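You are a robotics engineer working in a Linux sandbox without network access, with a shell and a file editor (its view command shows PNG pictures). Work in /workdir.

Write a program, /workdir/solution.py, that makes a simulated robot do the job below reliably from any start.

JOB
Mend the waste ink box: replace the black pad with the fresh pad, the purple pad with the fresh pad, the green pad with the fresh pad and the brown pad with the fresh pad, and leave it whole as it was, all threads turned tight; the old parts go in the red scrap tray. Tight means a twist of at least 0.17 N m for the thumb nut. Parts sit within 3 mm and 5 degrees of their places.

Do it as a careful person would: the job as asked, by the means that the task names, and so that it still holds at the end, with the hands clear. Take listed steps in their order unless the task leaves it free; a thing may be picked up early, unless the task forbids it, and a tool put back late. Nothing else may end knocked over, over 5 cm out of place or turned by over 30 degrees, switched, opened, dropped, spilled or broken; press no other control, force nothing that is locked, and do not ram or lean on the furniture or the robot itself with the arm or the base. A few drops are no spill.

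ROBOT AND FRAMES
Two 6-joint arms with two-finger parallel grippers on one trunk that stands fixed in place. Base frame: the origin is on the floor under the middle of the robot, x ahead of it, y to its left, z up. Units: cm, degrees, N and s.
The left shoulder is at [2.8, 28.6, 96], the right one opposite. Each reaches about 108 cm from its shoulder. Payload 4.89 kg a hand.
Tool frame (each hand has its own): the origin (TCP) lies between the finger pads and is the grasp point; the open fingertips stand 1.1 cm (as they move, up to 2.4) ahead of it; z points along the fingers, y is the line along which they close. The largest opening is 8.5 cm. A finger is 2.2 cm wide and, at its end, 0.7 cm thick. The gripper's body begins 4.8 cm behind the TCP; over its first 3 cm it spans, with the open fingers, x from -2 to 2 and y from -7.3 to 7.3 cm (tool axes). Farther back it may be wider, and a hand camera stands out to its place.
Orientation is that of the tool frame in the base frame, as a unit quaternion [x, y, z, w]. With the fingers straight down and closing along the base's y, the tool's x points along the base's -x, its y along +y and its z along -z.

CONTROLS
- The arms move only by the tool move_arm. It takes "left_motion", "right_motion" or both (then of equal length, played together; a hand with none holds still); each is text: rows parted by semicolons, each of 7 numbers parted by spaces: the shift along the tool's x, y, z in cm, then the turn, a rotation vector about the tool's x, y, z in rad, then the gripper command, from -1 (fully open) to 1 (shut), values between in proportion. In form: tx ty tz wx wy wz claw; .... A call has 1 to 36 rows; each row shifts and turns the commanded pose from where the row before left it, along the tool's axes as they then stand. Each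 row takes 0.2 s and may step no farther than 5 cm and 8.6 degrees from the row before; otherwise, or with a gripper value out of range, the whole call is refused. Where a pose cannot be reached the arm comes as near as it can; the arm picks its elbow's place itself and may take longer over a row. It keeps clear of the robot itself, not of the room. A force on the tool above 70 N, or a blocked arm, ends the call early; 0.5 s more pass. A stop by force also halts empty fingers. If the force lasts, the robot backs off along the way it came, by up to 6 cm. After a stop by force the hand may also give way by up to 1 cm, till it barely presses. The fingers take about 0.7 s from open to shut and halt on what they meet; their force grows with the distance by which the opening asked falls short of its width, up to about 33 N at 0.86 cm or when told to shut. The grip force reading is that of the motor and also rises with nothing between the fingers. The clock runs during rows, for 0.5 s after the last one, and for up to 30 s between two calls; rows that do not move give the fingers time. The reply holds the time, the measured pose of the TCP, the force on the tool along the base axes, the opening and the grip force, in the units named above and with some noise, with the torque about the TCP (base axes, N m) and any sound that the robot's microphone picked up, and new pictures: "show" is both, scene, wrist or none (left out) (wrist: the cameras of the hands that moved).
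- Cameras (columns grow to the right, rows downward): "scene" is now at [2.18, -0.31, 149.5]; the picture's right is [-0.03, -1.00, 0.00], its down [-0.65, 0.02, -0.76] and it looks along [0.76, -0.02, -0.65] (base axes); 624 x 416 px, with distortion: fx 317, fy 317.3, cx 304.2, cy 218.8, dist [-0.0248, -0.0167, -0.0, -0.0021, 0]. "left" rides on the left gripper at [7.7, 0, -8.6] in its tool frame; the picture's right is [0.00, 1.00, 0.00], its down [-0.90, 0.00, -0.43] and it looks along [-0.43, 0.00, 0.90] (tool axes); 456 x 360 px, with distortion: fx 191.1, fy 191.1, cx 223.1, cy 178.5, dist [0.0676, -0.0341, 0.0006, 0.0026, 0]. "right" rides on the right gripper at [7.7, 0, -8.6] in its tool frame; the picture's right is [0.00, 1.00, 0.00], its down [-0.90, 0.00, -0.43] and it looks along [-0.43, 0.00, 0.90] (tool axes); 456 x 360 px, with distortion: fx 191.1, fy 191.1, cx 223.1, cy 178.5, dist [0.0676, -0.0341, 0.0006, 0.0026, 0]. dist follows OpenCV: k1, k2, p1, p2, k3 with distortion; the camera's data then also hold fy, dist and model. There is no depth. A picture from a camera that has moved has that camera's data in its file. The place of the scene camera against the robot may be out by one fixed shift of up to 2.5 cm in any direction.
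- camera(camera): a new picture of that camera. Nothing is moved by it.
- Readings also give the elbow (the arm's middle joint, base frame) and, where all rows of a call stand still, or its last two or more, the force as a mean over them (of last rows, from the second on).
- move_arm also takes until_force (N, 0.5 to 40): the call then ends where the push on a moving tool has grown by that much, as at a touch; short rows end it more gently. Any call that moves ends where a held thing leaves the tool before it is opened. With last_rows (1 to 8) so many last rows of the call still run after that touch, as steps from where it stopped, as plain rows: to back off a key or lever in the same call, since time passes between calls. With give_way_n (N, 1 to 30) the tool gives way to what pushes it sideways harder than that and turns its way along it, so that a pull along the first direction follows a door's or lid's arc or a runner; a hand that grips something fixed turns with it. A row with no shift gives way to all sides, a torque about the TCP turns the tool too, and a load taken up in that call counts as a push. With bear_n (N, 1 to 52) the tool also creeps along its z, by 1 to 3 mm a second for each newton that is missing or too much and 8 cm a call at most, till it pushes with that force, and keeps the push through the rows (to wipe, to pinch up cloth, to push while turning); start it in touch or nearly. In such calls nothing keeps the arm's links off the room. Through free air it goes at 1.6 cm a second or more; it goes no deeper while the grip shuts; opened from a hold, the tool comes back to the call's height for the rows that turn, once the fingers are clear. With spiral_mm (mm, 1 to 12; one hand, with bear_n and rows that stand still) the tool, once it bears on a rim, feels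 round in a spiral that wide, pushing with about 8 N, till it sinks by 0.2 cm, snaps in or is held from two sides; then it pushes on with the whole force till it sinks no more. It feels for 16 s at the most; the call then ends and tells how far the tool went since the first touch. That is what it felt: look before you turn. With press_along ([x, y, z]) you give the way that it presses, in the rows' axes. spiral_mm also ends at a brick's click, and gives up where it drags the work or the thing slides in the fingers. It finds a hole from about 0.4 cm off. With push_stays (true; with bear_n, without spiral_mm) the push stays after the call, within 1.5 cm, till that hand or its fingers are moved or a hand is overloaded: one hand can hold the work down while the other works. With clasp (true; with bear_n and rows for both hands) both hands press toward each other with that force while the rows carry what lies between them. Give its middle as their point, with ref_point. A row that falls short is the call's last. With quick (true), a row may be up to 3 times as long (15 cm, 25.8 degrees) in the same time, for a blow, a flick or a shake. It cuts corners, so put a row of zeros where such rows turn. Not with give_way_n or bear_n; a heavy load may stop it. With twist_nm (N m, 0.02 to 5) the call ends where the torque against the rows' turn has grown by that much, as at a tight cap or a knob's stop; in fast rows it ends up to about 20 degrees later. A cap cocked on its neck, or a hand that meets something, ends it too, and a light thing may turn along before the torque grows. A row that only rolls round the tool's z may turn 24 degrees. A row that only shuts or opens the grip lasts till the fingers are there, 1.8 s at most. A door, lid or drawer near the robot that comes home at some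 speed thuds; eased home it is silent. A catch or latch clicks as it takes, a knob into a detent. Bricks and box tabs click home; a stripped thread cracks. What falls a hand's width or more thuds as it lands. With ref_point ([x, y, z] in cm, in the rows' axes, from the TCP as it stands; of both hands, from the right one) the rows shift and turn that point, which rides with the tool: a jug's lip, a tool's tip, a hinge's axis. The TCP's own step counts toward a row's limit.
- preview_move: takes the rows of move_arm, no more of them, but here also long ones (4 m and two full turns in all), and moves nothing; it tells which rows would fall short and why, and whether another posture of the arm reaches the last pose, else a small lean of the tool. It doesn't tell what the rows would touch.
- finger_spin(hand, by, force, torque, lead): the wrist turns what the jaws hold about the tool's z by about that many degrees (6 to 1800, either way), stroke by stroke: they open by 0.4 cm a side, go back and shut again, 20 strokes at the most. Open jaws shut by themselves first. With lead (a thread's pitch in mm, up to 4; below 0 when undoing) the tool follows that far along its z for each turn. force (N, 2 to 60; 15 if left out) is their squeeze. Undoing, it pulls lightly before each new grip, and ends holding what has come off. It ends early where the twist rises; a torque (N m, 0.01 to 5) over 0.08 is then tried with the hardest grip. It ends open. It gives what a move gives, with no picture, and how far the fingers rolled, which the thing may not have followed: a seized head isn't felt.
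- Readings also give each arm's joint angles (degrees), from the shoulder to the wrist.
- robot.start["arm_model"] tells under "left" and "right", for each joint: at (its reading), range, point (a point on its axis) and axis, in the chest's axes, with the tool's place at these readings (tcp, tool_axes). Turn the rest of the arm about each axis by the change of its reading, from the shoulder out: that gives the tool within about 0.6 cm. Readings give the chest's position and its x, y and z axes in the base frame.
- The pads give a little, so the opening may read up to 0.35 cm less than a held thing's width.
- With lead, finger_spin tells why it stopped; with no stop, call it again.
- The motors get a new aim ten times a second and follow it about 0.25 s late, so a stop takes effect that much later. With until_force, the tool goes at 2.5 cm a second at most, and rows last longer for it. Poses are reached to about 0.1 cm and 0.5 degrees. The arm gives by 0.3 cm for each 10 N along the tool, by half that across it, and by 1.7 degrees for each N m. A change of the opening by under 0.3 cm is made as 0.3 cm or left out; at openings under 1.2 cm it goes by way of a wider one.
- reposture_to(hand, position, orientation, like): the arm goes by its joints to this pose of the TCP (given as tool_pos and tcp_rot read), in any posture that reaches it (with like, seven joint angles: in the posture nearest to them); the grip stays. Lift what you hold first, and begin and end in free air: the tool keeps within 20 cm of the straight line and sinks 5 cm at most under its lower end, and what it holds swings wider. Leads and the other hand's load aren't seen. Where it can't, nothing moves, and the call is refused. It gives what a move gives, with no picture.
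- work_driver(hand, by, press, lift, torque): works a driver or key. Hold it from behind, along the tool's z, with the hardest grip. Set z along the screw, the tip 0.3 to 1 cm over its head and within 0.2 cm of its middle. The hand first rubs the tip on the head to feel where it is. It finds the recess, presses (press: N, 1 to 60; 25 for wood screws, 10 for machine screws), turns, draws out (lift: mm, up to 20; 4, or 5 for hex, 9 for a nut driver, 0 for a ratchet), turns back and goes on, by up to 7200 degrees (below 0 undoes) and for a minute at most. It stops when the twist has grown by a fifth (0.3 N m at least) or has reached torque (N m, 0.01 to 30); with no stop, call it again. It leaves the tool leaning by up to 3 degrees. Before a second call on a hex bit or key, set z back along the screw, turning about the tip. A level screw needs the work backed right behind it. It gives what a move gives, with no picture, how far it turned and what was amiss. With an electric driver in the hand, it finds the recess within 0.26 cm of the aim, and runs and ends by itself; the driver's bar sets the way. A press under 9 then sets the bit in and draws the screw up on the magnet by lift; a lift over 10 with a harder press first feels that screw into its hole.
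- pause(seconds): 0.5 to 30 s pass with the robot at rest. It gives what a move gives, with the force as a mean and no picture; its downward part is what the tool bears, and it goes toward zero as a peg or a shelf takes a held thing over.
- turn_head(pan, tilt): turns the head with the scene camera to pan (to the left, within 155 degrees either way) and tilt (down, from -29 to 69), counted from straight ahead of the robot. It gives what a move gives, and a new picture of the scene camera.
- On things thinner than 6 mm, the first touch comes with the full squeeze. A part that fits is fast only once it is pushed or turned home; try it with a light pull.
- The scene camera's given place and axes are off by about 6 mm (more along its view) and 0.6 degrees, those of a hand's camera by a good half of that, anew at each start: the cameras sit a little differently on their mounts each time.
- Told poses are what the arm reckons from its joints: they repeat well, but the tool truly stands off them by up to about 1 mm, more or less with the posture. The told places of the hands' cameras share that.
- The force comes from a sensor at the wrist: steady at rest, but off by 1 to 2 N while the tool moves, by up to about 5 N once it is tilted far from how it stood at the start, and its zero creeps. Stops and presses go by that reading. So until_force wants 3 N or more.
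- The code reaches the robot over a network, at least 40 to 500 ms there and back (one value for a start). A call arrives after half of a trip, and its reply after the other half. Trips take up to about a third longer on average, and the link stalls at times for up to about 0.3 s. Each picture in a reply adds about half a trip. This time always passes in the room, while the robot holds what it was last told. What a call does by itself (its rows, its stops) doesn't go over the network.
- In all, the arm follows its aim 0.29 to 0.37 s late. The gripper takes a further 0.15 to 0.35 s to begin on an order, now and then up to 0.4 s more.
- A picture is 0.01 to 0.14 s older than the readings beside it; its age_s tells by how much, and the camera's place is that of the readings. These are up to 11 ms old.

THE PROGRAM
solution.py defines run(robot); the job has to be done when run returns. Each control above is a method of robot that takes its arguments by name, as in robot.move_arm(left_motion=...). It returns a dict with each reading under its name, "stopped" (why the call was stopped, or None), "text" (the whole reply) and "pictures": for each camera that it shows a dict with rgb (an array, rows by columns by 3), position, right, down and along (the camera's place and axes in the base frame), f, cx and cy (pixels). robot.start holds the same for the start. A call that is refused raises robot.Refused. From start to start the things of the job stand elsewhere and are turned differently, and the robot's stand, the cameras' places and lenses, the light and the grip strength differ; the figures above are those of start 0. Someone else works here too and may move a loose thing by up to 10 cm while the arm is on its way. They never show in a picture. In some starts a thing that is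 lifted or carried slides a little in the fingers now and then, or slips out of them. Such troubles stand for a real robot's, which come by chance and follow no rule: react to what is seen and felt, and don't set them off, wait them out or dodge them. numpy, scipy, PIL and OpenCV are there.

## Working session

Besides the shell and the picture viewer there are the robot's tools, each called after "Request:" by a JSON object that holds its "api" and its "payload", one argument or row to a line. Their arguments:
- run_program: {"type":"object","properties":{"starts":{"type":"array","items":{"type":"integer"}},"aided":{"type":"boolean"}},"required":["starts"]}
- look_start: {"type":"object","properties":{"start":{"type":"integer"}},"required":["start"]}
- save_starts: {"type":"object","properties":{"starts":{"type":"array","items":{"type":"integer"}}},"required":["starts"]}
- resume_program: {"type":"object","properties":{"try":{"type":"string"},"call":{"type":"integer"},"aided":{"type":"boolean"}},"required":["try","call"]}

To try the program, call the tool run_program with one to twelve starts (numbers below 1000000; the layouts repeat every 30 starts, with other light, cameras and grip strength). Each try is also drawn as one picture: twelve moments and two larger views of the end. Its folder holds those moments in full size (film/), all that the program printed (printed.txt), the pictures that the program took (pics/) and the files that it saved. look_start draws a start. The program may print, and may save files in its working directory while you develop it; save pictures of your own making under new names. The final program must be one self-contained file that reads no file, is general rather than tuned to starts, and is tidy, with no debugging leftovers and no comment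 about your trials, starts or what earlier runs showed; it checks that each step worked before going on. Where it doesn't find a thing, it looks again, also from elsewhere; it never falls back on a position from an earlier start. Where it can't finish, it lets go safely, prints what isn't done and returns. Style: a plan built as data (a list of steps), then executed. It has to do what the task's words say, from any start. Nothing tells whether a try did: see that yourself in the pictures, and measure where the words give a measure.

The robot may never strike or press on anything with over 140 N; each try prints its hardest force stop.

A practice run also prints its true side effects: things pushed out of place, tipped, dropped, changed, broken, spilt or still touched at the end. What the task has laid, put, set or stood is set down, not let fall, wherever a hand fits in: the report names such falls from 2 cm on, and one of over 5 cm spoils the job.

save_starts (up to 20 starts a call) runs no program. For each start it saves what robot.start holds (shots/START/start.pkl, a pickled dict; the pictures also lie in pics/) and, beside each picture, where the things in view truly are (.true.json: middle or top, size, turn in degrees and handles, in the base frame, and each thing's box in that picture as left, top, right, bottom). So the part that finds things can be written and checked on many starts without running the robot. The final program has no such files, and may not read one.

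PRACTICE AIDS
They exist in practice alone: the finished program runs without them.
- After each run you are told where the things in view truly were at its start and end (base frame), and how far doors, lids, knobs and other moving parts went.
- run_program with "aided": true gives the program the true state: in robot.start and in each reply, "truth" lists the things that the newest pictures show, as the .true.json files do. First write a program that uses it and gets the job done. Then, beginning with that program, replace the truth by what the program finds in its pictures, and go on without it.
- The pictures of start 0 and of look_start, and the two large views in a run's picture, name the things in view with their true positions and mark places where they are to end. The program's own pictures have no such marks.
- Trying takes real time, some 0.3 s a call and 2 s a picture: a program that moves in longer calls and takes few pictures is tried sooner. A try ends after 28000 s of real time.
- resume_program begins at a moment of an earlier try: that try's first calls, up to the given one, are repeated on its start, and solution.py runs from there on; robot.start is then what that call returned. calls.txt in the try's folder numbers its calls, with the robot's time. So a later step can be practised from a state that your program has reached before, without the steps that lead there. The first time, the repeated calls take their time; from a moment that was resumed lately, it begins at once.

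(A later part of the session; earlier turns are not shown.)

```bash
cd /workdir && wc -l src/*.py && cat src/a_geom.py src/b_shapes.py src/c_vision.py
```

```text
  113 src/a_geom.py
  122 src/b_shapes.py
  198 src/c_vision.py
  136 src/d_things.py
   36 src/e_calib.py
  111 src/f_arm.py
  207 src/g_bench.py
  410 src/h_job.py
   34 src/i_plan.py
 1367 total
"""Mends the waste ink box: nut and cover off, four pads exchanged, cover and nut on again."""

import itertools
from collections import namedtuple
from dataclasses import dataclass, replace
from functools import lru_cache

import cv2
import numpy as np
from scipy.optimize import least_squares
from scipy.spatial.transform import Rotation

# ------------------------------------------------------------------ geometry
# Poses are 4 x 4 matrices (or stacks of them); lengths in cm, angles in degrees.

UP = np.array([0.0, 0.0, 1.0])
FINGERS_DOWN = np.diag([-1.0, 1.0, -1.0, 1.0])


def shift(x=0.0, y=0.0, z=0.0):
    x, y, z = np.broadcast_arrays(x, y, z)
    pose = np.tile(np.eye(4), x.shape + (1, 1))
    pose[..., :3, 3] = np.stack([x, y, z], -1)
    return pose


def turn(axis, degrees):
    """A turn about axis 0, 1 or 2."""
    angle = np.radians(np.asarray(degrees, float))
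    pose = np.tile(np.eye(4), angle.shape + (1, 1))
    i, j = (axis + 1) % 3, (axis + 2) % 3
    pose[..., i, i] = pose[..., j, j] = np.cos(angle)
    pose[..., j, i] = np.sin(angle)
    pose[..., i, j] = -np.sin(angle)
    return pose


def nudge(six):
    """The pose given by a shift and a rotation vector in radians."""
    pose = shift(*six[:3])
    pose[:3, :3] = cv2.Rodrigues(np.array(six[3:], float))[0]
    return pose


def inverse(pose):
    back = np.array(pose, float)
    back[..., :3, :3] = np.swapaxes(pose[..., :3, :3], -1, -2)
    back[..., :3, 3] = -np.einsum("...ij,...j->...i", back[..., :3, :3], pose[..., :3, 3])
    return back


def carry(pose, points):
    """Points (n x 3) of the pose's frame, in the frame that the pose is given in."""
    return points @ np.swapaxes(pose[..., :3, :3], -1, -2) + pose[..., None, :3, 3]


def place_of(pose):
    return pose[..., :3, 3]


def raised(pose, height):
    return shift(z=height) @ pose


def gap(a, b):
    return np.linalg.norm(place_of(a) - place_of(b), axis=-1)


def angle_between(a, b):
    trace = np.einsum("...ij,...ij->...", a[..., :3, :3], b[..., :3, :3])
    return np.degrees(np.arccos(np.clip((trace - 1) / 2, -1, 1)))


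def tool_pose(point, yaw=0.0, tilt=0.0):
    """Fingers down at a point, turned by yaw, then leant away from the camera's side by tilt."""
    return shift(*np.moveaxis(np.asarray(point, float), -1, 0)) @ turn(2, yaw) @ turn(1, -np.asarray(tilt)) @ FINGERS_DOWN


def yaw_of(tool):
    """The tool's turn about the vertical, whatever its lean."""
    m = tool @ FINGERS_DOWN
    return np.degrees(np.arctan2(m[..., 1, 0] - m[..., 0, 1], m[..., 0, 0] + m[..., 1, 1]))


def blend(start, end, shares):
    """Tool poses on the way from start to end; the yaw never wraps round behind the wrist."""
    shares = np.asarray(shares, float)[:, None]
    yaws = np.array([yaw_of(start), yaw_of(end)])
    leans = Rotation.from_matrix((np.stack([start, end]) @ FINGERS_DOWN @ turn(2, -yaws))[:, :3, :3]).as_rotvec()
    poses = shift(*(place_of(start) * (1 - shares) + place_of(end) * shares).T)
    poses[:, :3, :3] = Rotation.from_rotvec(leans[0] * (1 - shares) + leans[1] * shares).as_matrix()
    return poses @ turn(2, yaws[0] + (yaws[1] - yaws[0]) * shares[:, 0]) @ FINGERS_DOWN


def line(start, end, stride, degrees=8.0):
    """Evenly spaced tool poses after start, up to end."""
    swing = max(abs(yaw_of(end) - yaw_of(start)), angle_between(start, end))
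    count = max(1, int(np.ceil(max(gap(start, end) / stride, swing / degrees))))
    while True:
        poses = blend(start, end, np.arange(count + 1) / count)
        if angle_between(poses[:-1], poses[1:]).max() <= degrees + 0.01:
            return poses[1:]
        count += 1


def ramp(value, low, high):
    return np.clip((value - low) / (high - low), 0.0, 1.0)


def grid(*axes):
    """All combinations of the values, one flat array for each axis."""
    return [a.ravel() for a in np.meshgrid(*axes, indexing="ij")]

# -------------------------------------------------------------------- shapes

class Block:
    """A solid block that is in the way of sight, and of hands, which keep a margin from it."""

    def __init__(self, pose, size, margin=0.15):
        self.back, self.half, self.margin = inverse(pose), np.asarray(size, float) / 2, margin
        extent = np.abs(pose[:3, :3]) @ self.half
        self.low, self.high = place_of(pose) - extent, place_of(pose) + extent

    def distance(self, points):
        over = np.abs(points @ self.back[:3, :3].T + self.back[:3, 3]) - self.half
        return np.linalg.norm(np.maximum(over, 0), axis=-1) + np.minimum(over.max(-1), 0)

    def hides(self, eye, points):
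        """Whether the block lies between the eye and each point."""
        start = self.back[:3, :3] @ eye + self.back[:3, 3]
        way = (points - eye) @ self.back[:3, :3].T + 1e-9
        near, far = (-self.half - start) / way, (self.half - start) / way
        enter, leave = np.minimum(near, far).max(-1), np.maximum(near, far).min(-1)
        return (enter < leave) & (enter > 0) & (enter < 1 - 0.15 / np.linalg.norm(way, axis=-1))


def room(points, blocks, enough=3.0):
    """For each set of points (sets x points x 3), the least room beyond the blocks' margins."""
    least = np.full(len(points), enough)
    low, high = points.min(0) - enough, points.max(0) + enough
    for block in blocks:
        near = ((low < block.high) & (high > block.low)).all(1)
        if near.any():
            least = np.minimum(least, block.distance(points[:, near]).min(1) - block.margin)
    return least


def skin(low, high, spacing):
    """Points on the surface of a block given by two opposite corners."""
    axes = [np.linspace(a, b, max(2, int(np.ceil(abs(b - a) / spacing)) + 1)) for a, b in zip(low, high)]
    points = np.stack(grid(*axes), -1)
    return points[(np.isclose(points, low) | np.isclose(points, high)).any(1)]


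class Shape:
    """What a thing looks like: points on its edges, with the faces that meet there, and on its faces."""

    def __init__(self, size, edges, faces):
        self.size = np.array(size, float)
        self.points, self.along, self.side_a, self.side_b = (np.array(part, float) for part in zip(*edges))
        self.spots, self.normals = (np.array(part, float) for part in zip(*faces))

    def edges(self):
        return self.points, self.along, self.side_a, self.side_b


def ring(radius, height, count, rim):
    """Edge points of a circle on an end face: its rim, or a hole in it."""
    face = UP * np.sign(height)
    for angle in np.arange(count) * 2 * np.pi / count:
        out = np.array([np.cos(angle), np.sin(angle), 0.0])
        yield out * radius + UP * height, np.cross(UP, out), face, out if rim else face


def cuboid(size, spacing, corner=0.3, hole=None):
    half, axes, edges, faces = np.array(size) / 2, np.eye(3), [], []
    for i, j, k in ((0, 1, 2), (1, 2, 0), (2, 0, 1)):
        reach = half[i] - min(corner, half[i] / 3)
        for a, b, t in itertools.product((-1, 1), (-1, 1), np.linspace(-reach, reach, max(2, round(size[i] / spacing)))):
            edges.append((axes[i] * t + (a * axes[j] + b * axes[k]) * half, axes[i], a * axes[j], b * axes[k]))
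        for a, u, v in itertools.product((-1, 1), (-0.7, -0.25, 0.25, 0.7), (-0.7, 0.0, 0.7)):
            faces.append(((a * axes[k] + u * axes[i] + v * axes[j]) * half, a * axes[k]))
    if hole:
        edges += ring(hole, half[2], 8, rim=False)
    return Shape(size, edges, faces)


def dish(size, spacing):
    """An open tray, known by its upper rim and its floor."""
    half = np.array(size) / 2
    edges = [(point, along, UP, UP) for point, along, a, b in zip(*cuboid(size, spacing, corner=1.8).edges())
             if point[2] > 0 and along[2] == 0]
    return Shape(size, edges, [(spot * half, UP) for spot in np.stack(grid(*[np.linspace(-0.8, 0.8, 5)] * 2, [-0.7]), -1)])


def disc(size, count, hole):
    radius, half = size[0] / 2, size[2] / 2
    edges = [edge for z in (-half, half) for edge in (*ring(radius, z, count, True), *ring(hole, z, count // 3, False))]
    faces = [(point, face) for z in (-half, half) for point, _, face, _ in ring(0.65 * radius, z, 8, False)]
    faces += [(point - UP * half, out) for point, _, _, out in ring(radius, half, 12, True)]
    return Shape(size, edges, faces)


# ----------------------------------------------------------------- the hand
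# Sizes in the tool's frame.

WIDEST = 8.5
FINGER_HALF = 1.1


def fingertip(opening):
    """How far the fingertips stand ahead of the TCP: they swing on links of 5.68 cm."""
    return np.sqrt(5.68 ** 2 - (opening / 2 - 0.55) ** 2) - 3.21


def hand_parts(opening):
    """Opposite corners of the blocks that make up the fingers and the palm."""
    tip, inner = fingertip(opening), opening / 2
    parts = [((-0.9, -4.0, -7.8), (0.9, 4.0, -4.8))]
    for side in (-1, 1):
        parts += [((-FINGER_HALF, side * inner, tip - 3.8), (FINGER_HALF, side * (inner + 0.75), tip)),
                  ((-1.3, side * inner, tip - 5.5), (1.3, side * (inner + 1.9), tip - 3.5)),
                  ((-1.8, side * inner, -7.8), (1.8, side * (inner / 3 + 5.9), tip - 5.5))]
    return parts


@lru_cache(maxsize=None)
def hand_skin(*openings):
    """Points on the fingers at these openings, and on the palm, the wrist and the camera."""
    points = [skin(low, high, 0.8 if high[0] == FINGER_HALF else 2.2) for opening in openings for low, high in hand_parts(opening)]
    points.append(skin((6.2, -1.6, -10.8), (9.8, 1.6, -7.6), 1.8))
    points += [[point for point, *_ in ring(4.8, z, 10, False)] for z in (-8.0, -11.0, -15.0, -20.0)]
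    return np.unique(np.vstack(points), axis=0)


# -------------------------------------------------------------------- vision

def sample(image, pixels):
    """The image's values at pixels of any shape, interpolated."""
    flat = np.ascontiguousarray(pixels, np.float32).reshape(-1, 2)
    count = len(flat)
    rows = np.resize(flat, (count // 4096 + 1, min(count + 1, 4096), 2))
    values = cv2.remap(image, rows, None, cv2.INTER_LINEAR, borderMode=cv2.BORDER_REPLICATE)
    return values.reshape((-1,) + image.shape[2:])[:count].reshape(pixels.shape[:-1] + image.shape[2:])


class Mount:
    """What carries a camera: where the box stands by its readings, and how the camera sits off its told place."""

    def __init__(self):
        self.frame, self.fix = np.eye(4), np.eye(4)


class View:
    """A picture, with its camera's place and the fingers that hide part of it."""

    def __init__(self, picture, mount, tool=None, opening=WIDEST):
        self.told = shift(*picture["position"])
        self.told[:3, :3] = np.stack([picture["right"], picture["down"], picture["along"]], 1)
        self.mount = mount
        self.focal = np.array([picture["f"], picture.get("fy", picture["f"])])
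        self.centre = np.array([picture["cx"], picture["cy"]])
        self.lens = np.array(picture.get("dist", np.zeros(5)), float)
        self.rgb = cv2.GaussianBlur(np.asarray(picture["rgb"], np.float32), (0, 0), 0.7)
        self.extent = np.array(self.rgb.shape[1::-1])
        self.grey = np.median(self.rgb.reshape(-1, 3), 0)
        dx, dy = (cv2.Sobel(self.rgb, cv2.CV_32F, a, b, scale=1 / 8) for a, b in ((1, 0), (0, 1)))
        self.slope_x, self.slope_y = dx, dy
        xx, xy, yy = (dx * dx).mean(2), (dx * dy).mean(2), (dy * dy).mean(2)
        self.grain = max(0.5, float(np.sqrt(np.percentile(xx + yy, 40))))
        self.lines = np.dstack([xx - yy, 2 * xy]) / (xx + yy + (1.0 + 1.5 * self.grain) ** 2)[..., None]
        self.clear = np.ones(self.rgb.shape[:2], np.float32)
        self.clear[:3] = self.clear[-3:] = self.clear[:, :3] = self.clear[:, -3:] = 0
        if tool is not None:
            for low, high in hand_parts(opening):
                outline = self.project(carry(inverse(self.pose) @ tool, skin(low, high, 1.0)))
                outline = outline[outline[:, 0] > -999]
                if len(outline) > 2:
                    cv2.fillConvexPoly(self.clear, cv2.convexHull(outline.round().astype(np.int32)), 0)
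            self.clear = cv2.erode(self.clear, np.ones((5, 5)))

    @property
    def pose(self):
        return inverse(self.mount.frame) @ self.told @ self.mount.fix

    def project(self, points):
        """Pixels of points in the camera's frame; far outside for what the lens doesn't take in."""
        k1, k2, p1, p2, k3 = self.lens
        depth = np.maximum(points[..., 2], 1e-3)
        x, y = points[..., 0] / depth, points[..., 1] / depth
        r2 = np.minimum(x * x + y * y, 99.0)
        gain = 1 + r2 * (k1 + r2 * (k2 + r2 * k3))
        bent = np.stack([x * gain + 2 * p1 * x * y + p2 * (r2 + 2 * x * x),
                         y * gain + 2 * p2 * x * y + p1 * (r2 + 2 * y * y)], -1)
        taken = r2 < 1.25 * ((self.extent / 2 / self.focal) ** 2).sum()
        return np.where(taken[..., None], bent * self.focal + self.centre, -1000.0)

    def pixels(self, points):
        back = inverse(self.pose)
        return self.project(points @ back[:3, :3].T + back[:3, 3])

    def shows(self, points, blocks=()):
        """Whether points lie in the picture, with neither fingers nor blocks before them."""
        seen = sample(self.clear, self.pixels(points)) > 0.9
        for block in blocks:
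            seen &= ~block.hides(place_of(self.pose), points)
        return seen

    def balance(self, points):
        """Takes the colour at these points, on the grey board, as the measure for all others."""
        colours = sample(self.rgb, self.pixels(points))[self.shows(points)]
        dull = colours[np.ptp(colours, axis=1) < 0.3 * colours.max(1) + 4]
        if len(dull) > 10:
            self.grey = np.median(dull, 0)

    def likeness(self, colour, pixels):
        """How well the pixels show the named colour, from 0 to 1."""
        red, green, blue = np.moveaxis(np.log((sample(self.rgb, pixels) + 6) / (self.grey + 6)), -1, 0)
        return COLOURS[colour](red, green, blue)

    def facing_edges(self, shape, poses, blocks):
        """Edge points of the shape at these poses, their directions, and whether they are turned to the camera and in view."""
        turned = np.swapaxes(poses[..., :3, :3], -1, -2)
        points = carry(poses, shape.points)
        sight = carry(inverse(poses), place_of(self.pose)[None]) - shape.points
        facing = np.maximum((sight * shape.side_a).sum(-1), (sight * shape.side_b).sum(-1)) > 0
        return points, shape.along @ turned, facing, facing & self.shows(points, blocks)

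    def across(self, points, along):
        """Pixels of edge points, and the unit vectors across the edges in the picture."""
        pixels = self.pixels(points)
        run = self.pixels(points + 0.05 * along) - pixels
        return pixels, np.stack([-run[..., 1], run[..., 0]], -1) / (np.linalg.norm(run, axis=-1, keepdims=True) + 1e-9)

    def outline_match(self, shape, poses, blocks=()):
        """For each pose, how well the picture's lines run along the shape's edges."""
        points, along, facing, seen = self.facing_edges(shape, poses, blocks)
        pixels, normal = self.across(points, along)
        lines = sample(self.lines, pixels)
        agree = lines[..., 0] * (normal[..., 0] ** 2 - normal[..., 1] ** 2) + lines[..., 1] * 2 * normal.prod(-1)
        return (agree * seen).sum(-1) / (0.6 * seen.sum(-1) + 0.4 * facing.sum(-1) + 1e-9)

    def colour_match(self, shape, colour, poses, blocks=()):
        """For each pose, how well the faces in view show the colour; those on top count most."""
        points = carry(poses, shape.spots)
        normals = shape.normals @ np.swapaxes(poses[..., :3, :3], -1, -2)
        sight = place_of(self.pose) - points
        weight = np.maximum((sight * normals).sum(-1) / np.linalg.norm(sight, axis=-1), 0)
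        weight = weight * self.shows(points, blocks) * (0.3 + np.maximum(normals[..., 2], 0))
        return (weight * self.likeness(colour, self.pixels(points))).sum(-1) / (weight.sum(-1) + 1e-3)

    def nearest_edges(self, pixels, normal, reach):
        """How far along the normals the picture's edges lie, and how surely (0 where there is none)."""
        steps = np.arange(-reach - 1.0, reach + 1.01, 0.25)
        run = np.stack([normal[:, 1], -normal[:, 0]], -1)
        at = (pixels[:, None, None] + steps[:, None, None] * normal[:, None, None]
              + np.array([-1.3, 0.0, 1.3])[:, None] * run[:, None, None])
        slope = (sample(self.slope_x, at) * normal[:, 0, None, None, None]
                 + sample(self.slope_y, at) * normal[:, 1, None, None, None]).mean(2)
        strength = cv2.GaussianBlur(np.sqrt((slope ** 2).mean(-1)), (9, 1), 1.6)
        before, here, after = strength[:, :-2], strength[:, 1:-1], strength[:, 2:]
        sure = here ** 2 / (here ** 2 + (0.8 + 1.2 * self.grain) ** 2)
        merit = (sure * here ** 0.3 * np.exp(-(steps[1:-1] / reach) ** 2)
                 * (here >= before) * (here > after) * (np.abs(steps[1:-1]) <= reach))
        pick = np.arange(len(pixels)), merit.argmax(1)
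        bend = np.minimum(before[pick] - 2 * here[pick] + after[pick], -1e-6)
        offset = steps[1:-1][pick[1]] + 0.25 * np.clip(0.5 * (before[pick] - after[pick]) / bend, -0.5, 0.5)
        return offset, sure[pick] * (merit[pick] > 0)


# Each takes the logarithms of red, green and blue against those of the board.
COLOURS = {
    "white": lambda r, g, b: ramp(g, -0.15, 0.4) * ramp(r - g, 0.35, 0.2) * ramp(g - b, 0.55, 0.35) * ramp(b - r, 0.25, 0.1),
    "blue": lambda r, g, b: ramp(b - r, 0.2, 0.5),
    "yellow": lambda r, g, b: ramp(g - b, 0.3, 0.6) * ramp(r - g, -0.25, -0.05) * ramp(r - g, 0.8, 0.6),
    "red": lambda r, g, b: ramp(r - g, 0.55, 0.85),
    "black": lambda r, g, b: ramp(g, -0.15, -0.45) * ramp(np.abs(r - g) + np.abs(b - g), 0.4, 0.2),
    "purple": lambda r, g, b: ramp(np.minimum(r, b) - g, 0.1, 0.3),
    "green": lambda r, g, b: ramp(g - np.maximum(r, b), 0.08, 0.25),
    "brown": lambda r, g, b: ramp(r - g, 0.15, 0.3) * ramp(g - b, 0.1, 0.25) * ramp(r - g, 0.85, 0.6),
}


def fit_edges(scene, doubt, reaches, first=None):
    """Finds the numbers that lay shapes best on the edges in pictures.

    scene(numbers) lists (view, shape, pose, blocks); doubt is each number's likely distance from 0.
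    Returns the numbers, the share of the edges in view that were met, and the share that was in view."""
    numbers = np.zeros(len(doubt)) if first is None else first
    met = in_view = 0.0
    for reach in reaches:
        aims, facing_count = [], 0
        for view, shape, pose, blocks in scene(numbers):
            points, along, facing, seen = view.facing_edges(shape, pose, blocks)
            facing_count += facing.sum()
            pixels, normal = view.across(points[seen], along[seen])
            offset, sure = view.nearest_edges(pixels, normal, reach) if seen.any() else (np.zeros(0), np.zeros(0))
            aims.append((shape.points[seen], pixels + offset[:, None] * normal, normal, sure))

        def misses(trial):
            return np.concatenate([((view.pixels(carry(pose, points)) - edge) * normal).sum(-1)
                                   for (view, _, pose, _), (points, edge, normal, _) in zip(scene(trial), aims)])

        sure = np.concatenate([aim[3] for aim in aims])
        if len(sure) < 8:
            return numbers, 0.0, 0.0
        miss = misses(numbers)
        slopes = np.stack([(misses(numbers + step) - miss) / step.sum() for step in np.diag(doubt) * 0.01], 1)
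        change = np.zeros(len(doubt))
        for width in (reach, reach / 2, reach / 3, reach / 4):
            weight = sure / (1 + ((miss + slopes @ change) / width) ** 2) / 0.8 ** 2
            change = -np.linalg.solve(slopes.T @ (weight[:, None] * slopes) + np.diag(1 / np.square(doubt)),
                                      slopes.T @ (weight * miss) + numbers / np.square(doubt))
        numbers = numbers + change
        met = float((sure * np.exp(-((miss + slopes @ change) / 0.9) ** 2)).mean())
        in_view = len(sure) / facing_count
    return numbers, met, in_view


def settle(view, shape, pose, doubt, blocks=(), frame=None):
    """Refines a pose from a picture. doubt is in cm and degrees along the frame's axes, about the thing's middle."""
    pivot = np.eye(4) if frame is None else frame.copy()
    pivot[:3, 3] = place_of(pose)
    rest = inverse(pivot) @ pose
    doubt = np.array(doubt) * np.repeat([1.0, np.pi / 180], 3)
    free = np.eye(6)[:, doubt > 0]

    def scene(numbers):
        return [(view, shape, pivot @ nudge(free @ numbers) @ rest, blocks)]

    numbers, met, in_view = fit_edges(scene, doubt[doubt > 0], (4.0, 3.0, 2.0, 1.5))
    return scene(numbers)[0][2], met, in_view
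```

```bash
cd /workdir && cat src/d_things.py src/e_calib.py src/f_arm.py
```

```text
# ------------------------------------------------------------------- the kit
# Work is done in the box's frame: its origin lies on the board under the stud, x points away from
# the robot and y along the box.

BENCH_HEIGHT = 74.6                      # a first guess for the board's face; it is measured by touch
BOARD_LOW, BOARD_HIGH = np.array([-15.5, -30.5]), np.array([8.5, 30.5])
RIM_HEIGHT = 2.6
STUD_TOP = 6.1
TRAY_FLOOR = 0.4
BAYS = shift(0, [-5.35, -2.2, 2.2, 5.35], 2.3)
COVER_SEAT = shift(0, 0, 3.65)
NUT_SEAT = shift(0, 0, 5.4)
PITCH = 0.1
THREAD_START = 0.65                      # how far above its seat the nut meets the thread
UPRIGHT, ON_FLANK, ON_END = np.eye(4), turn(0, 90), turn(1, 90)
HALF_TURNS = np.array([UPRIGHT, turn(2, 180), turn(0, 180), turn(1, 180)])
LIES = np.concatenate([turn(0, [0, 90, 180, 270]), turn(1, [90, 270])])

BOARD = Block(shift(0, 0, -5), (200, 200, 10))
BACKDROP = [Block(shift(9.2, 0, 0) @ turn(1, 15.6) @ shift(10, 0, 0), (20, 200, 200), 0.8),     # the leaning leaflet
            Block(shift(23, -60, 0), (20, 82, 80), 0.5), Block(shift(23, 63, 0), (20, 82, 80), 0.5)]
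FITTINGS = [Block(shift(0, 0, RIM_HEIGHT / 2), (5.8, 14, RIM_HEIGHT)),
            Block(shift(0, 0, 0.45), (8.8, 17.4, 0.9)),
            Block(shift(0, 0, STUD_TOP / 2), (0.5, 0.5, STUD_TOP), 0.1),
            *[Block(shift(x, 0, 0.45), (0.5, 62, 0.9)) for x in (BOARD_LOW[0] - 0.25, BOARD_HIGH[0] + 0.25)],
            *[Block(shift(-3.5, y, 0.45), (25, 0.5, 0.9)) for y in (BOARD_LOW[1] - 0.25, BOARD_HIGH[1] + 0.25)]]


def board_points(spacing):
    return np.stack(grid(*[np.arange(low, high, spacing) for low, high in zip(BOARD_LOW, BOARD_HIGH)], [0.0]), -1)


class Kind:
    """A sort of thing: its size and looks, how it can lie, which turns leave it the same, and how it is gripped."""

    def __init__(self, size, shape, spacing, rests=(UPRIGHT,), twins=(UPRIGHT,), bites=(), squeeze=0.6):
        self.size, self.rests, self.twins = np.array(size), rests, np.array(twins)
        self.bites, self.squeeze = bites, squeeze
        self.fine, self.coarse = shape(size, spacing), shape(size, 2.5 * spacing)
        self.skin = skin(-self.size / 2, self.size / 2, 0.85)

    def height(self, pose):
        return np.abs(pose[..., 2, :3]) @ self.size


PAD = Kind((5.0, 2.5, 3.8), cuboid, 0.35, (UPRIGHT, ON_FLANK, ON_END), HALF_TURNS, bites=(2.1, 1.35), squeeze=1.1)
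COVER = Kind((5.8, 14.0, 2.1), lambda size, spacing: cuboid(size, spacing, 0.5, hole=0.36), 0.5, bites=(1.7,))
NUT = Kind((2.4, 2.4, 1.4), lambda size, spacing: disc(size, round(13 / spacing ** 0.5), hole=0.28), 0.3, (UPRIGHT, ON_FLANK),
           [turn(2, yaw) @ flip for flip in HALF_TURNS[::2] for yaw in range(0, 360, 30)], bites=(1.13,))
TRAY = Kind((19.0, 15.0, 2.8), dish, 1.0)


@dataclass(eq=False)
class Thing:
    name: str
    kind: Kind
    colour: str
    pose: np.ndarray = None              # where it was last known to be
    lost: bool = True
    held: bool = False

    def in_box(self):
        return not self.lost and not self.held and (np.abs(place_of(self.pose)[:2]) < (2.0, 6.5)).all()

    def sits(self, seat, within=0.28, degrees=4.5):
        return (not self.lost and not self.held and gap(self.pose, seat) < within
                and angle_between(self.pose, seat @ self.kind.twins).min() < degrees)

    def lie(self):
        """The turn that has the same side up as the thing."""
        return LIES[(LIES[:, 2, :3] @ self.pose[2, :3]).argmax()]

    def blocks(self):
        if self.kind is not TRAY:
            return [Block(self.pose, self.kind.size, 0.1 if self.in_box() else 0.3)]
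        length, width, height = TRAY.size
        return [Block(self.pose @ shift(z=(TRAY_FLOOR - height) / 2), (length, width, TRAY_FLOOR), 0.1),
                *[Block(self.pose @ shift(x=side * (length - 0.9) / 2), (0.9, width, height), 0.3) for side in (-1, 1)],
                *[Block(self.pose @ shift(y=side * (width - 0.9) / 2), (length, 0.9, height), 0.3) for side in (-1, 1)]]


# ------------------------------------------------------------ finding things

def best_apart(poses, scores, count, apart):
    """The best poses, leaving out near copies of better ones."""
    chosen, scores = [], np.array(scores, float)
    while len(chosen) < count and len(scores) and scores.max() > -np.inf:
        best = poses[scores.argmax()]
        chosen.append(best)
        alike = np.abs((poses[:, :3, :3] * best[:3, :3]).sum(1)).min(1) > 0.9
        scores[alike & (gap(poses, best) < apart)] = -np.inf
    return chosen


def judge(view, kind, colour, pose, doubt, blocks=()):
    """Refines a pose and tells, from 0 to 1, how well the picture bears it out."""
    pose, met, in_view = settle(view, kind.fine, pose, doubt, blocks)
    hue = view.colour_match(kind.fine, colour, pose, blocks)
    return met * (0.4 + 0.6 * ramp(hue, 0.05, 0.5)) * (0.5 + 0.5 * ramp(in_view, 0.15, 0.6)), pose


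def sightings(view, kind, colour, floor, blocks=(), count=4, yaws=np.arange(0.0, 180.0, 9.0), height_doubt=0.1):
    """Looks for things that rest on these floor points. Returns (merit, pose), the best first."""
    poses = []
    around = np.array([[1, 0, 0], [-1, 0, 0], [0, 1, 0], [0, -1, 0]]) * kind.size[:2].min() * 0.3
    for rest in kind.rests:
        height = kind.height(rest)
        tops = floor[:, None] + UP * height + around
        shown = (view.likeness(colour, view.pixels(tops)) * view.shows(tops, blocks)).mean(1)
        spots = floor[shown > 0.24] + UP * height / 2
        turns = turn(2, [0.0] if kind is NUT and rest is UPRIGHT else yaws) @ rest
        poses.append((shift(*spots.T)[:, None] @ turns).reshape(-1, 4, 4))
    poses = np.concatenate(poses)
    if not len(poses):
        return []
    rough = np.concatenate([view.outline_match(kind.coarse, batch) for batch in np.array_split(poses, len(poses) // 4000 + 1)])
    poses = poses[np.argsort(-rough)[:500 * count]]
    scores = view.outline_match(kind.coarse, poses, blocks) + 0.4 * view.colour_match(kind.coarse, colour, poses, blocks)
    found = [judge(view, kind, colour, pose, (0.5, 0.5, height_doubt, 0, 0, 6), blocks)
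             for pose in best_apart(poses, scores, 4 * count, 0.8)]
    return sorted(found, key=lambda sighting: -sighting[0])


def box_guesses(view):
    """Rough frames for the shut box from the head's picture, the likeliest first."""
    view.grey = np.full(3, view.grey.mean())
    frames = shift(*grid(np.arange(40.0, 105.0, 0.4), np.arange(-50.0, 50.0, 0.4), [BENCH_HEIGHT]))
    tops = carry(frames, np.array([[0, -3.5, 4.7], [0, 3.5, 4.7]]))
    frames = frames[(view.shows(tops) * view.likeness("blue", view.pixels(tops))).min(1) > 0.4]
    frames = (frames[:, None] @ turn(2, np.arange(-30.0, 31.0, 10.0))).reshape(-1, 4, 4)
    if not len(frames):
        return []
    scores = (view.outline_match(COVER.coarse, frames @ COVER_SEAT) + view.colour_match(COVER.coarse, "blue", frames @ COVER_SEAT)
              + 0.5 * view.colour_match(NUT.coarse, "yellow", frames @ NUT_SEAT))
    return best_apart(frames[scores > 1.15], scores[scores > 1.15], 2, 8.0)


def calibrate(views, mount, height_known):
    """Finds together the box's frame and how the camera truly sits on the hand, from views of the shut box.

    Both go into the mount. Returns the share of the edges that were met."""
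    doubt = np.array([2, 2, 1e-3 if height_known else 1, 0.05, 0.1, 0.1, 0.5, 0.5, 0.7, 0.007, 0.007, 0.007])
    corners, guess = skin(-COVER.size / 2, COVER.size / 2, 99), mount.frame

    def adopt(numbers):
        mount.frame, mount.fix = guess @ nudge([*numbers[:3], 0, 0, numbers[3]]), nudge(numbers[6:])
        return shift(*numbers[4:6]) @ COVER_SEAT

    # First each view by itself, as the camera may be off by more than edges can be followed.
    seen = []
    for view in views:
        frames = shift(*grid(*[np.arange(-1.8, 1.81, 0.3)] * 3))
        scores = view.outline_match(COVER.coarse, frames @ COVER_SEAT) + view.outline_match(NUT.coarse, frames @ NUT_SEAT)
        _, pose = max((judge(view, COVER, "blue", frame @ COVER_SEAT, (0.5, 0.5, 0.5, 0.5, 0.5, 3))
                       for frame in best_apart(frames, scores, 4, 0.5)), key=lambda sighting: sighting[0])
        seen.append(carry(inverse(view.pose) @ pose, corners))

    def gaps(numbers):
        cover = adopt(numbers)
        misses = [(carry(inverse(view.pose) @ cover, corners) - points) / 0.3 for view, points in zip(views, seen)]
        return np.concatenate([np.ravel(misses), numbers / doubt])

    def scene(numbers):
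        cover = adopt(numbers)
        return ([(view, COVER.fine, cover, [Block(NUT_SEAT, NUT.size + 0.2)]) for view in views]
                + [(view, NUT.fine, NUT_SEAT, []) for view in views])

    first = least_squares(gaps, np.zeros(len(doubt)), x_scale=doubt, loss="soft_l1").x
    numbers, met, _ = fit_edges(scene, doubt, (3.0, 2.0, 1.5, 1.5), first)
    adopt(numbers)
    return met


# ------------------------------------------------------------------ the arms

class Trouble(Exception):
    """Something didn't work out; the step may be tried again."""


class Arm(Mount):
    """One arm with its hand and camera. Poses are in the box's frame."""

    def __init__(self, robot, side, readings):
        super().__init__()
        self.robot, self.side, self.readings = robot, side, readings
        self.opening = WIDEST
        self.load = self.hold = None     # the thing in the hand, and its pose in the tool's frame
        self.parked = False
        model = readings["arm_model"][side]
        point, axis = np.array(model["point"]), np.array(model["axis"])
        bones = point[[3, 4]] - point[[1, 3]]
        self.shoulder = point[0] + readings["chest position"]
        self.span = np.linalg.norm(np.cross(bones, axis[1]), axis=1).sum()
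        self.sidestep = (point[5] - point[0]) @ axis[1]
        self.wrist_length = abs((point[6] - point[5]) @ axis[5])
        self.hand_length = abs((model["tcp"] - point[5]) @ axis[6])

    def reading(self, name):
        return self.readings[f"{self.side}_{name}"]

    @property
    def tool(self):
        told = shift(*self.reading("tool_pos"))
        told[:3, :3] = Rotation.from_quat(self.reading("tcp_rot")).as_matrix()
        return inverse(self.frame) @ told

    def posture(self, tools):
        """For tool poses: the stretch to spare, the last joint's angle, and the centres of the two wrist joints."""
        shoulder = carry(inverse(self.frame), self.shoulder[None])[0]
        outer = place_of(tools) - self.hand_length * tools[..., :3, 2]
        way = outer - shoulder
        pan = np.arctan2(way[..., 1], way[..., 0]) - np.arcsin(np.clip(self.sidestep / np.hypot(way[..., 0], way[..., 1]), -1, 1))
        across = np.stack([-np.sin(pan), np.cos(pan), np.zeros_like(pan)], -1)
        link = np.cross(tools[..., :3, 2], across)
        link /= np.linalg.norm(link, axis=-1, keepdims=True) + 1e-9
        inner = outer - self.wrist_length * link
        spare = self.span - np.linalg.norm(inner - self.sidestep * across - shoulder, axis=-1)
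        roll = np.degrees(np.arctan2((link * tools[..., :3, 1]).sum(-1), -(link * tools[..., :3, 0]).sum(-1)))
        return spare, roll, np.stack([outer, inner])

    def strain(self, tools, least=0.6):
        """About 0 where the poses are easy to reach, more where they are hard, infinite where they can't be had."""
        spare, roll, wrists = self.posture(tools)
        clear = np.min([block.distance(wrists) for block in BACKDROP], (0, 1)) > 6.5
        can = clear & (spare > least) & (np.abs(roll) < 152) & (np.abs(yaw_of(tools)) < 172)
        return np.where(can, ramp(spare, 3.0, 0.5) + 0.5 * (roll / 150) ** 2, np.inf)

    def skin(self):
        points = hand_skin(round(max(self.opening, self.reading("width")), 1))
        return np.vstack([points, carry(self.hold, self.load.kind.skin)]) if self.load else points

    def send(self, steps, **how):
        """Plays rows of shifts and turns. Returns the reply."""
        claw = 1 - 2 * self.opening / WIDEST
        rows = ";".join(" ".join(f"{value:.5f}" for value in (*step, claw)) for step in steps)
        reply = self.robot.move_arm(**{f"{self.side}_motion": rows}, **how)
        self.readings.update(reply)
        if self.load and not self.grips():
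            thing = self.load
            self.let_go()
            thing.lost = True
            raise Trouble(f"the {thing.name} slipped out of the fingers")
        return reply

    def play(self, poses, **how):
        """Leads the tool through the poses. Returns why it was stopped, if it was."""
        for first in range(0, len(poses), 36):
            chain = np.concatenate([[self.tool], poses[first:first + 36]])
            steps = inverse(chain[:-1]) @ chain[1:]
            stopped = self.send(np.hstack([place_of(steps), Rotation.from_matrix(steps[:, :3, :3]).as_rotvec()]), **how)["stopped"]
            if stopped:
                return stopped
        return None

    def glide(self, end, stride=1.2, **how):
        return self.play(line(self.tool, end, stride), **how)

    def swing(self, degrees, stride=23.9, **how):
        """Turns the hand about its own axis, to the left as seen from above. Returns why it was stopped, if it was."""
        count = max(1, int(np.ceil(abs(degrees) / stride)))
        return self.send([(0, 0, 0, 0, 0, -np.radians(degrees) / count)] * count, **how)["stopped"]

    def grip(self, opening):
        self.opening = min(opening, WIDEST)
        self.send(np.zeros((1, 6)))

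    def grips(self):
        return self.reading("width") > self.opening + 0.15

    def take(self, thing, hold):
        self.load, self.hold, thing.held = thing, hold, True

    def let_go(self):
        """Notes that the load is no longer held, and where it was last."""
        self.load.pose, self.load.held = self.tool @ self.hold, False
        self.load = self.hold = None

    def look(self):
        picture = self.send(np.zeros((1, 6)), show="wrist")["pictures"][self.side]
        view = View(picture, self, self.tool, self.reading("width"))
        view.balance(board_points(1.5))
        return view
```

```bash
cd /workdir && cat src/g_bench.py
```

```text
# ------------------------------------------------------- planning the moves

TRAVEL_HEIGHT = 7.5                      # of the empty fingers over the board: above all that stands on it
CARRY_HEIGHT = 4.7                       # of a load's underside: just above the pads
FINGER_ROOM = 1.4                        # how much wider than a thing the fingers open

Goal = namedtuple("Goal", "places prices steepest tight", defaults=(56.0, False))
Move = namedtuple("Move", "price arm thing hold width place goal")


def grasps(thing):
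    """Ways to grip a thing from above: its poses in the tool's frame, its widths between the fingers, and prices."""
    up = int(np.abs(thing.pose[2, :3]).argmax())
    order = [(up + 1) % 3, (up + 2) % 3, up]
    level = np.eye(4)[:, order + [3]] @ (UPRIGHT if thing.pose[2, up] > 0 else HALF_TURNS[2])
    size = thing.kind.size[order]
    yaw, tilt, bite = grid(np.arange(0, 360, 30 if thing.kind is NUT and up == 2 else 90),
                           [0, -7, 7, -14, 14, -21, 21, -28, 28, -35, 35, -45, 45, -55], thing.kind.bites)
    width = np.where(yaw % 180 == 0, size[1], size[0])
    yaw, tilt, bite, width = (values[width < WIDEST - FINGER_ROOM] for values in (yaw, tilt, bite, width))
    lean = np.radians(tilt)
    ahead = (bite / 2 - FINGER_HALF * np.abs(np.sin(lean))) / np.cos(lean) - fingertip(width - thing.kind.squeeze / 2)
    tools = level @ tool_pose(np.outer((size[2] - bite) / 2, UP), yaw, tilt) @ shift(z=ahead)
    return inverse(tools), width, (tilt / 25) ** 2 + 0.5 * (max(thing.kind.bites) - bite)


def route(arm, goal, blocks):
    """Tool poses that lead to the goal, or to just above it if it lies low: up, then across as low as is safe."""
    points, start = arm.skin(), arm.tool
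    stride, height = (3.0, CARRY_HEIGHT) if arm.load else (4.4, TRAVEL_HEIGHT)

    def lifted(poses, level):
        return raised(poses, np.maximum(level - carry(poses, points)[..., 2].min(-1), 0))

    def along(corners, level, step):
        return [lifted(line(a, b, step, 7.5), level) for a, b in zip(corners, corners[1:])]

    for level, front in itertools.product(height + np.arange(0.0, 8.0, 1.0), (None, -6.5, -11.0)):
        corners = [lifted(start, level), lifted(goal, level)]
        if front is not None:
            corners[1:1] = [shift(x=min(0.0, front - pose[0, 3])) @ pose for pose in corners]
        trial = np.concatenate([corners[:1], *along(corners, level, 1.2)])
        if np.isfinite(arm.strain(trial[1:], least=0.0)).all() and room(carry(trial, points), blocks, 1.5).min() > 0.3:
            legs = [line(start, corners[0], 1.5), *along(corners, level, stride)]
            legs = [leg for leg, before in zip(legs, [start, *corners]) if gap(before, leg[-1]) > 0.3 or len(leg) > 1] or legs[-1:]
            return np.concatenate([np.concatenate([leg, leg[-1:]]) for leg in legs])[:-1]
    raise Trouble("there is no free way for the hand")


class Bench:
    """What is known of the things, and how the arms can move them."""

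    def __init__(self, arms):
        self.arms = arms
        self.nut = Thing("thumb nut", NUT, "yellow", NUT_SEAT, lost=False)
        self.cover = Thing("cover", COVER, "blue", COVER_SEAT, lost=False)
        self.tray = Thing("scrap tray", TRAY, "red")
        self.fresh = [Thing("fresh pad", PAD, "white") for _ in BAYS]
        self.old, self.bays = {}, {}     # by the old pads' colours, once the box is open

    def things(self):
        return [self.tray, self.cover, self.nut, *self.fresh, *self.old.values()]

    def lying(self):
        return [thing for thing in self.things() if not thing.lost and not thing.held]

    def blocks(self, without=None):
        return [BOARD, *BACKDROP, *FITTINGS, *[block for thing in self.lying() if thing is not without for block in thing.blocks()]]

    def surface(self, spacing):
        """Points where a thing could come to rest: on the board, in the tray, or on the box and the other things."""
        points = board_points(spacing)
        solids = [block for thing in self.lying() for block in thing.blocks()[:1]]
        for block in sorted(FITTINGS[:1] + solids, key=lambda block: block.high[2]):
            points[block.distance(points * (1, 1, 0) + UP * (block.low[2] + block.high[2]) / 2) < 0, 2] = block.high[2]
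        return points

    def in_tray(self, thing):
        offset = place_of(inverse(self.tray.pose) @ thing.pose)
        return not thing.lost and not thing.held and (np.abs(offset) < TRAY.size / 2 + (-1.2, -1.2, 1.0)).all()

    def on_board(self, thing):
        return thing in self.lying() and thing.pose[2, 3] - thing.kind.height(thing.pose) / 2 < 1.0 and not thing.in_box()

    # Goals: the places where a thing may be put, each with a price.

    def free_places(self, thing, floor, yaws, rests):
        """Poses in which the thing rests on one of the floor's points with room around it, and that room."""
        level, places, rooms = floor[0, 2], [], []
        blocks = [block for block in self.blocks(thing) if block.high[2] > level + 0.1]
        for rest in rests:
            half = np.abs(rest[:3, :3]) @ thing.kind.size / 2
            frames = (shift(*floor.T)[:, None] @ turn(2, yaws)).reshape(-1, 4, 4)
            space = room(carry(frames, skin((*-half[:2], 0.3), (*half[:2], 0.3), 1.4)), blocks)
            places.append(frames[space > 0.35] @ shift(z=half[2]) @ rest)
            rooms.append(space[space > 0.35])
        return np.concatenate(places), np.concatenate(rooms)

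    def aside(self, thing):
        """Somewhere on the board, out of the way of the other things."""
        places, space = self.free_places(thing, board_points(1.2), np.arange(-90, 91, 15 if thing.kind is COVER else 30), [thing.lie()])
        hub, wanted = (shift(0, -11, 0), 1.0) if thing.kind is NUT else (shift(-11, -5, 0), 1.8)
        return cheapest(places, 0.12 * gap(places, hub) + 1.5 * ramp(space, wanted, 0.3) + angle_between(places, thing.lie()) / 240)

    def scrap(self, thing):
        """In the tray, close to its walls or to other pads so that there is room for all."""
        spots = np.stack(grid(np.arange(-7.0, 7.1, 0.7), np.arange(-4.9, 5.0, 0.7), [TRAY_FLOOR - TRAY.size[2] / 2]), -1)
        floor = carry(self.tray.pose, spots)
        floor[:, 2] = TRAY_FLOOR
        heading = np.degrees(np.arctan2(self.tray.pose[1, 0], self.tray.pose[0, 0]))
        places, space = self.free_places(thing, floor, heading + np.arange(0, 360, 90), [thing.lie()])
        return cheapest(places, 0.5 * np.abs(space - 0.8) + 0.05 * gap(places, shift(-6, 0, 0)))

    def stopover(self, thing, rests, toward):
        """On the board in front of the box, to be gripped anew."""
        places, space = self.free_places(thing, board_points(2.0), np.arange(0, 360, 30), rests)
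        hub = shift(-10, toward[1, 3] / 2, 0)
        return cheapest(places, 0.08 * gap(places, hub) + 1.5 * ramp(space, 2.5, 0.3) + 0.7 * np.abs(places[:, 1, 0]))

    @staticmethod
    def seat(pose, steepest=23.0):
        return lambda thing: Goal(pose @ thing.kind.twins, np.zeros(len(thing.kind.twins)), steepest, tight=True)

    # Moves: which hand takes a thing how, and puts it where.

    def crowding(self, thing, tools, widths):
        """A price for how near the hand comes to other things; infinite where it would touch."""
        prices, blocks = np.zeros(len(tools)), self.blocks(thing)
        loose = [block for block in blocks if block.margin > 0.2]
        for width in np.unique(widths):
            points = carry(tools[widths == width], hand_skin(width + FINGER_ROOM, width - thing.kind.squeeze / 2))
            prices[widths == width] = np.where(room(points, blocks, 1.0) > 0, ramp(room(points, loose, 1.5), 0.8, 0.0), np.inf)
        return prices

    def moves(self, thing, goal):
        """The moves that take a thing to its goal in one go, the better ones first."""
        places, place_prices, steepest, _ = goal(thing)
        if thing.held:
            arms = [arm for arm in self.arms if arm.load is thing]
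            holds, prices = arms[0].hold[None], np.zeros(1)
            widths = np.array([thing.kind.size[np.abs(holds[0, 1, :3]).argmax()] if thing.kind is not NUT else NUT.size[0]])
        else:
            arms = self.arms
            holds, widths, prices = grasps(thing)
            prices = prices + self.crowding(thing, thing.pose @ inverse(holds), widths)
            prices = np.array([prices + reach_price(arm, thing.pose @ inverse(holds)) + 0.5 * arm.parked + (arm is not arms[0])
                               for arm in arms])
        prices = prices.reshape(len(arms), -1)
        steepness = np.degrees(np.arccos(np.clip(-places[:, 2, :3] @ holds[:, 2, :3].T, -1, 1)))
        who, where, how = np.nonzero(np.isfinite(prices)[:, None] & (steepness < steepest))
        ends = places[where] @ inverse(holds)[how]
        totals = prices[who, how] + place_prices[where] + (steepness[where, how] / 25) ** 2
        for index, arm in enumerate(arms):
            totals[who == index] += reach_price(arm, ends[who == index])
        order = np.argsort(totals)[:min(np.isfinite(totals).sum(), 3000)]
        for first in range(0, len(order), 150):
            batch = order[first:first + 150]
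            full = totals[batch] + self.crowding(thing, ends[batch], widths[how[batch]])
            for price, i in sorted(zip(full[np.isfinite(full)], batch[np.isfinite(full)])):
                yield Move(price, arms[who[i]], thing, holds[how[i]], widths[how[i]], places[where[i]], goal)

    def best_move(self, thing, goal):
        return next(self.moves(thing, goal), None)

    def next_move(self, things, goal):
        """The best move that takes one of the things to the goal, or else to where such a move can begin."""
        direct = [move for move in (self.best_move(thing, goal) for thing in things) if move]
        if direct:
            return min(direct, key=lambda move: move.price)
        fallback = None
        for thing in things:
            places = goal(thing).places
            if not len(places):
                continue
            for rests in ([HALF_TURNS[0], HALF_TURNS[2]], [thing.lie()]):
                tried = []
                for move in self.moves(thing, lambda it, rests=rests: self.stopover(it, rests, places[0])):
                    if any(gap(move.place, other) < 3 and angle_between(move.place, other @ HALF_TURNS).min() < 20 for other in tried):
                        continue
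                    if self.after(move, goal):
                        return move
                    fallback = fallback or (move if gap(move.place, thing.pose) > 4 else None)
                    tried.append(move.place)
                    if len(tried) == 8:
                        break
        if fallback:
            return fallback
        raise Trouble(f"no hand can move the {things[0].name}")

    def after(self, move, goal):
        """The best move to the goal once this one is made."""
        before, move.thing.pose = move.thing.pose, move.place
        onward = self.best_move(move.thing, goal)
        move.thing.pose = before
        return onward


def cheapest(places, prices, count=900):
    order = np.argsort(prices)[:count]
    return Goal(places[order], prices[order])


def reach_price(arm, tools):
    """The strain of an arm at these poses and on the way down to them."""
    return np.maximum(arm.strain(tools), arm.strain(raised(tools, 6.0)))
```

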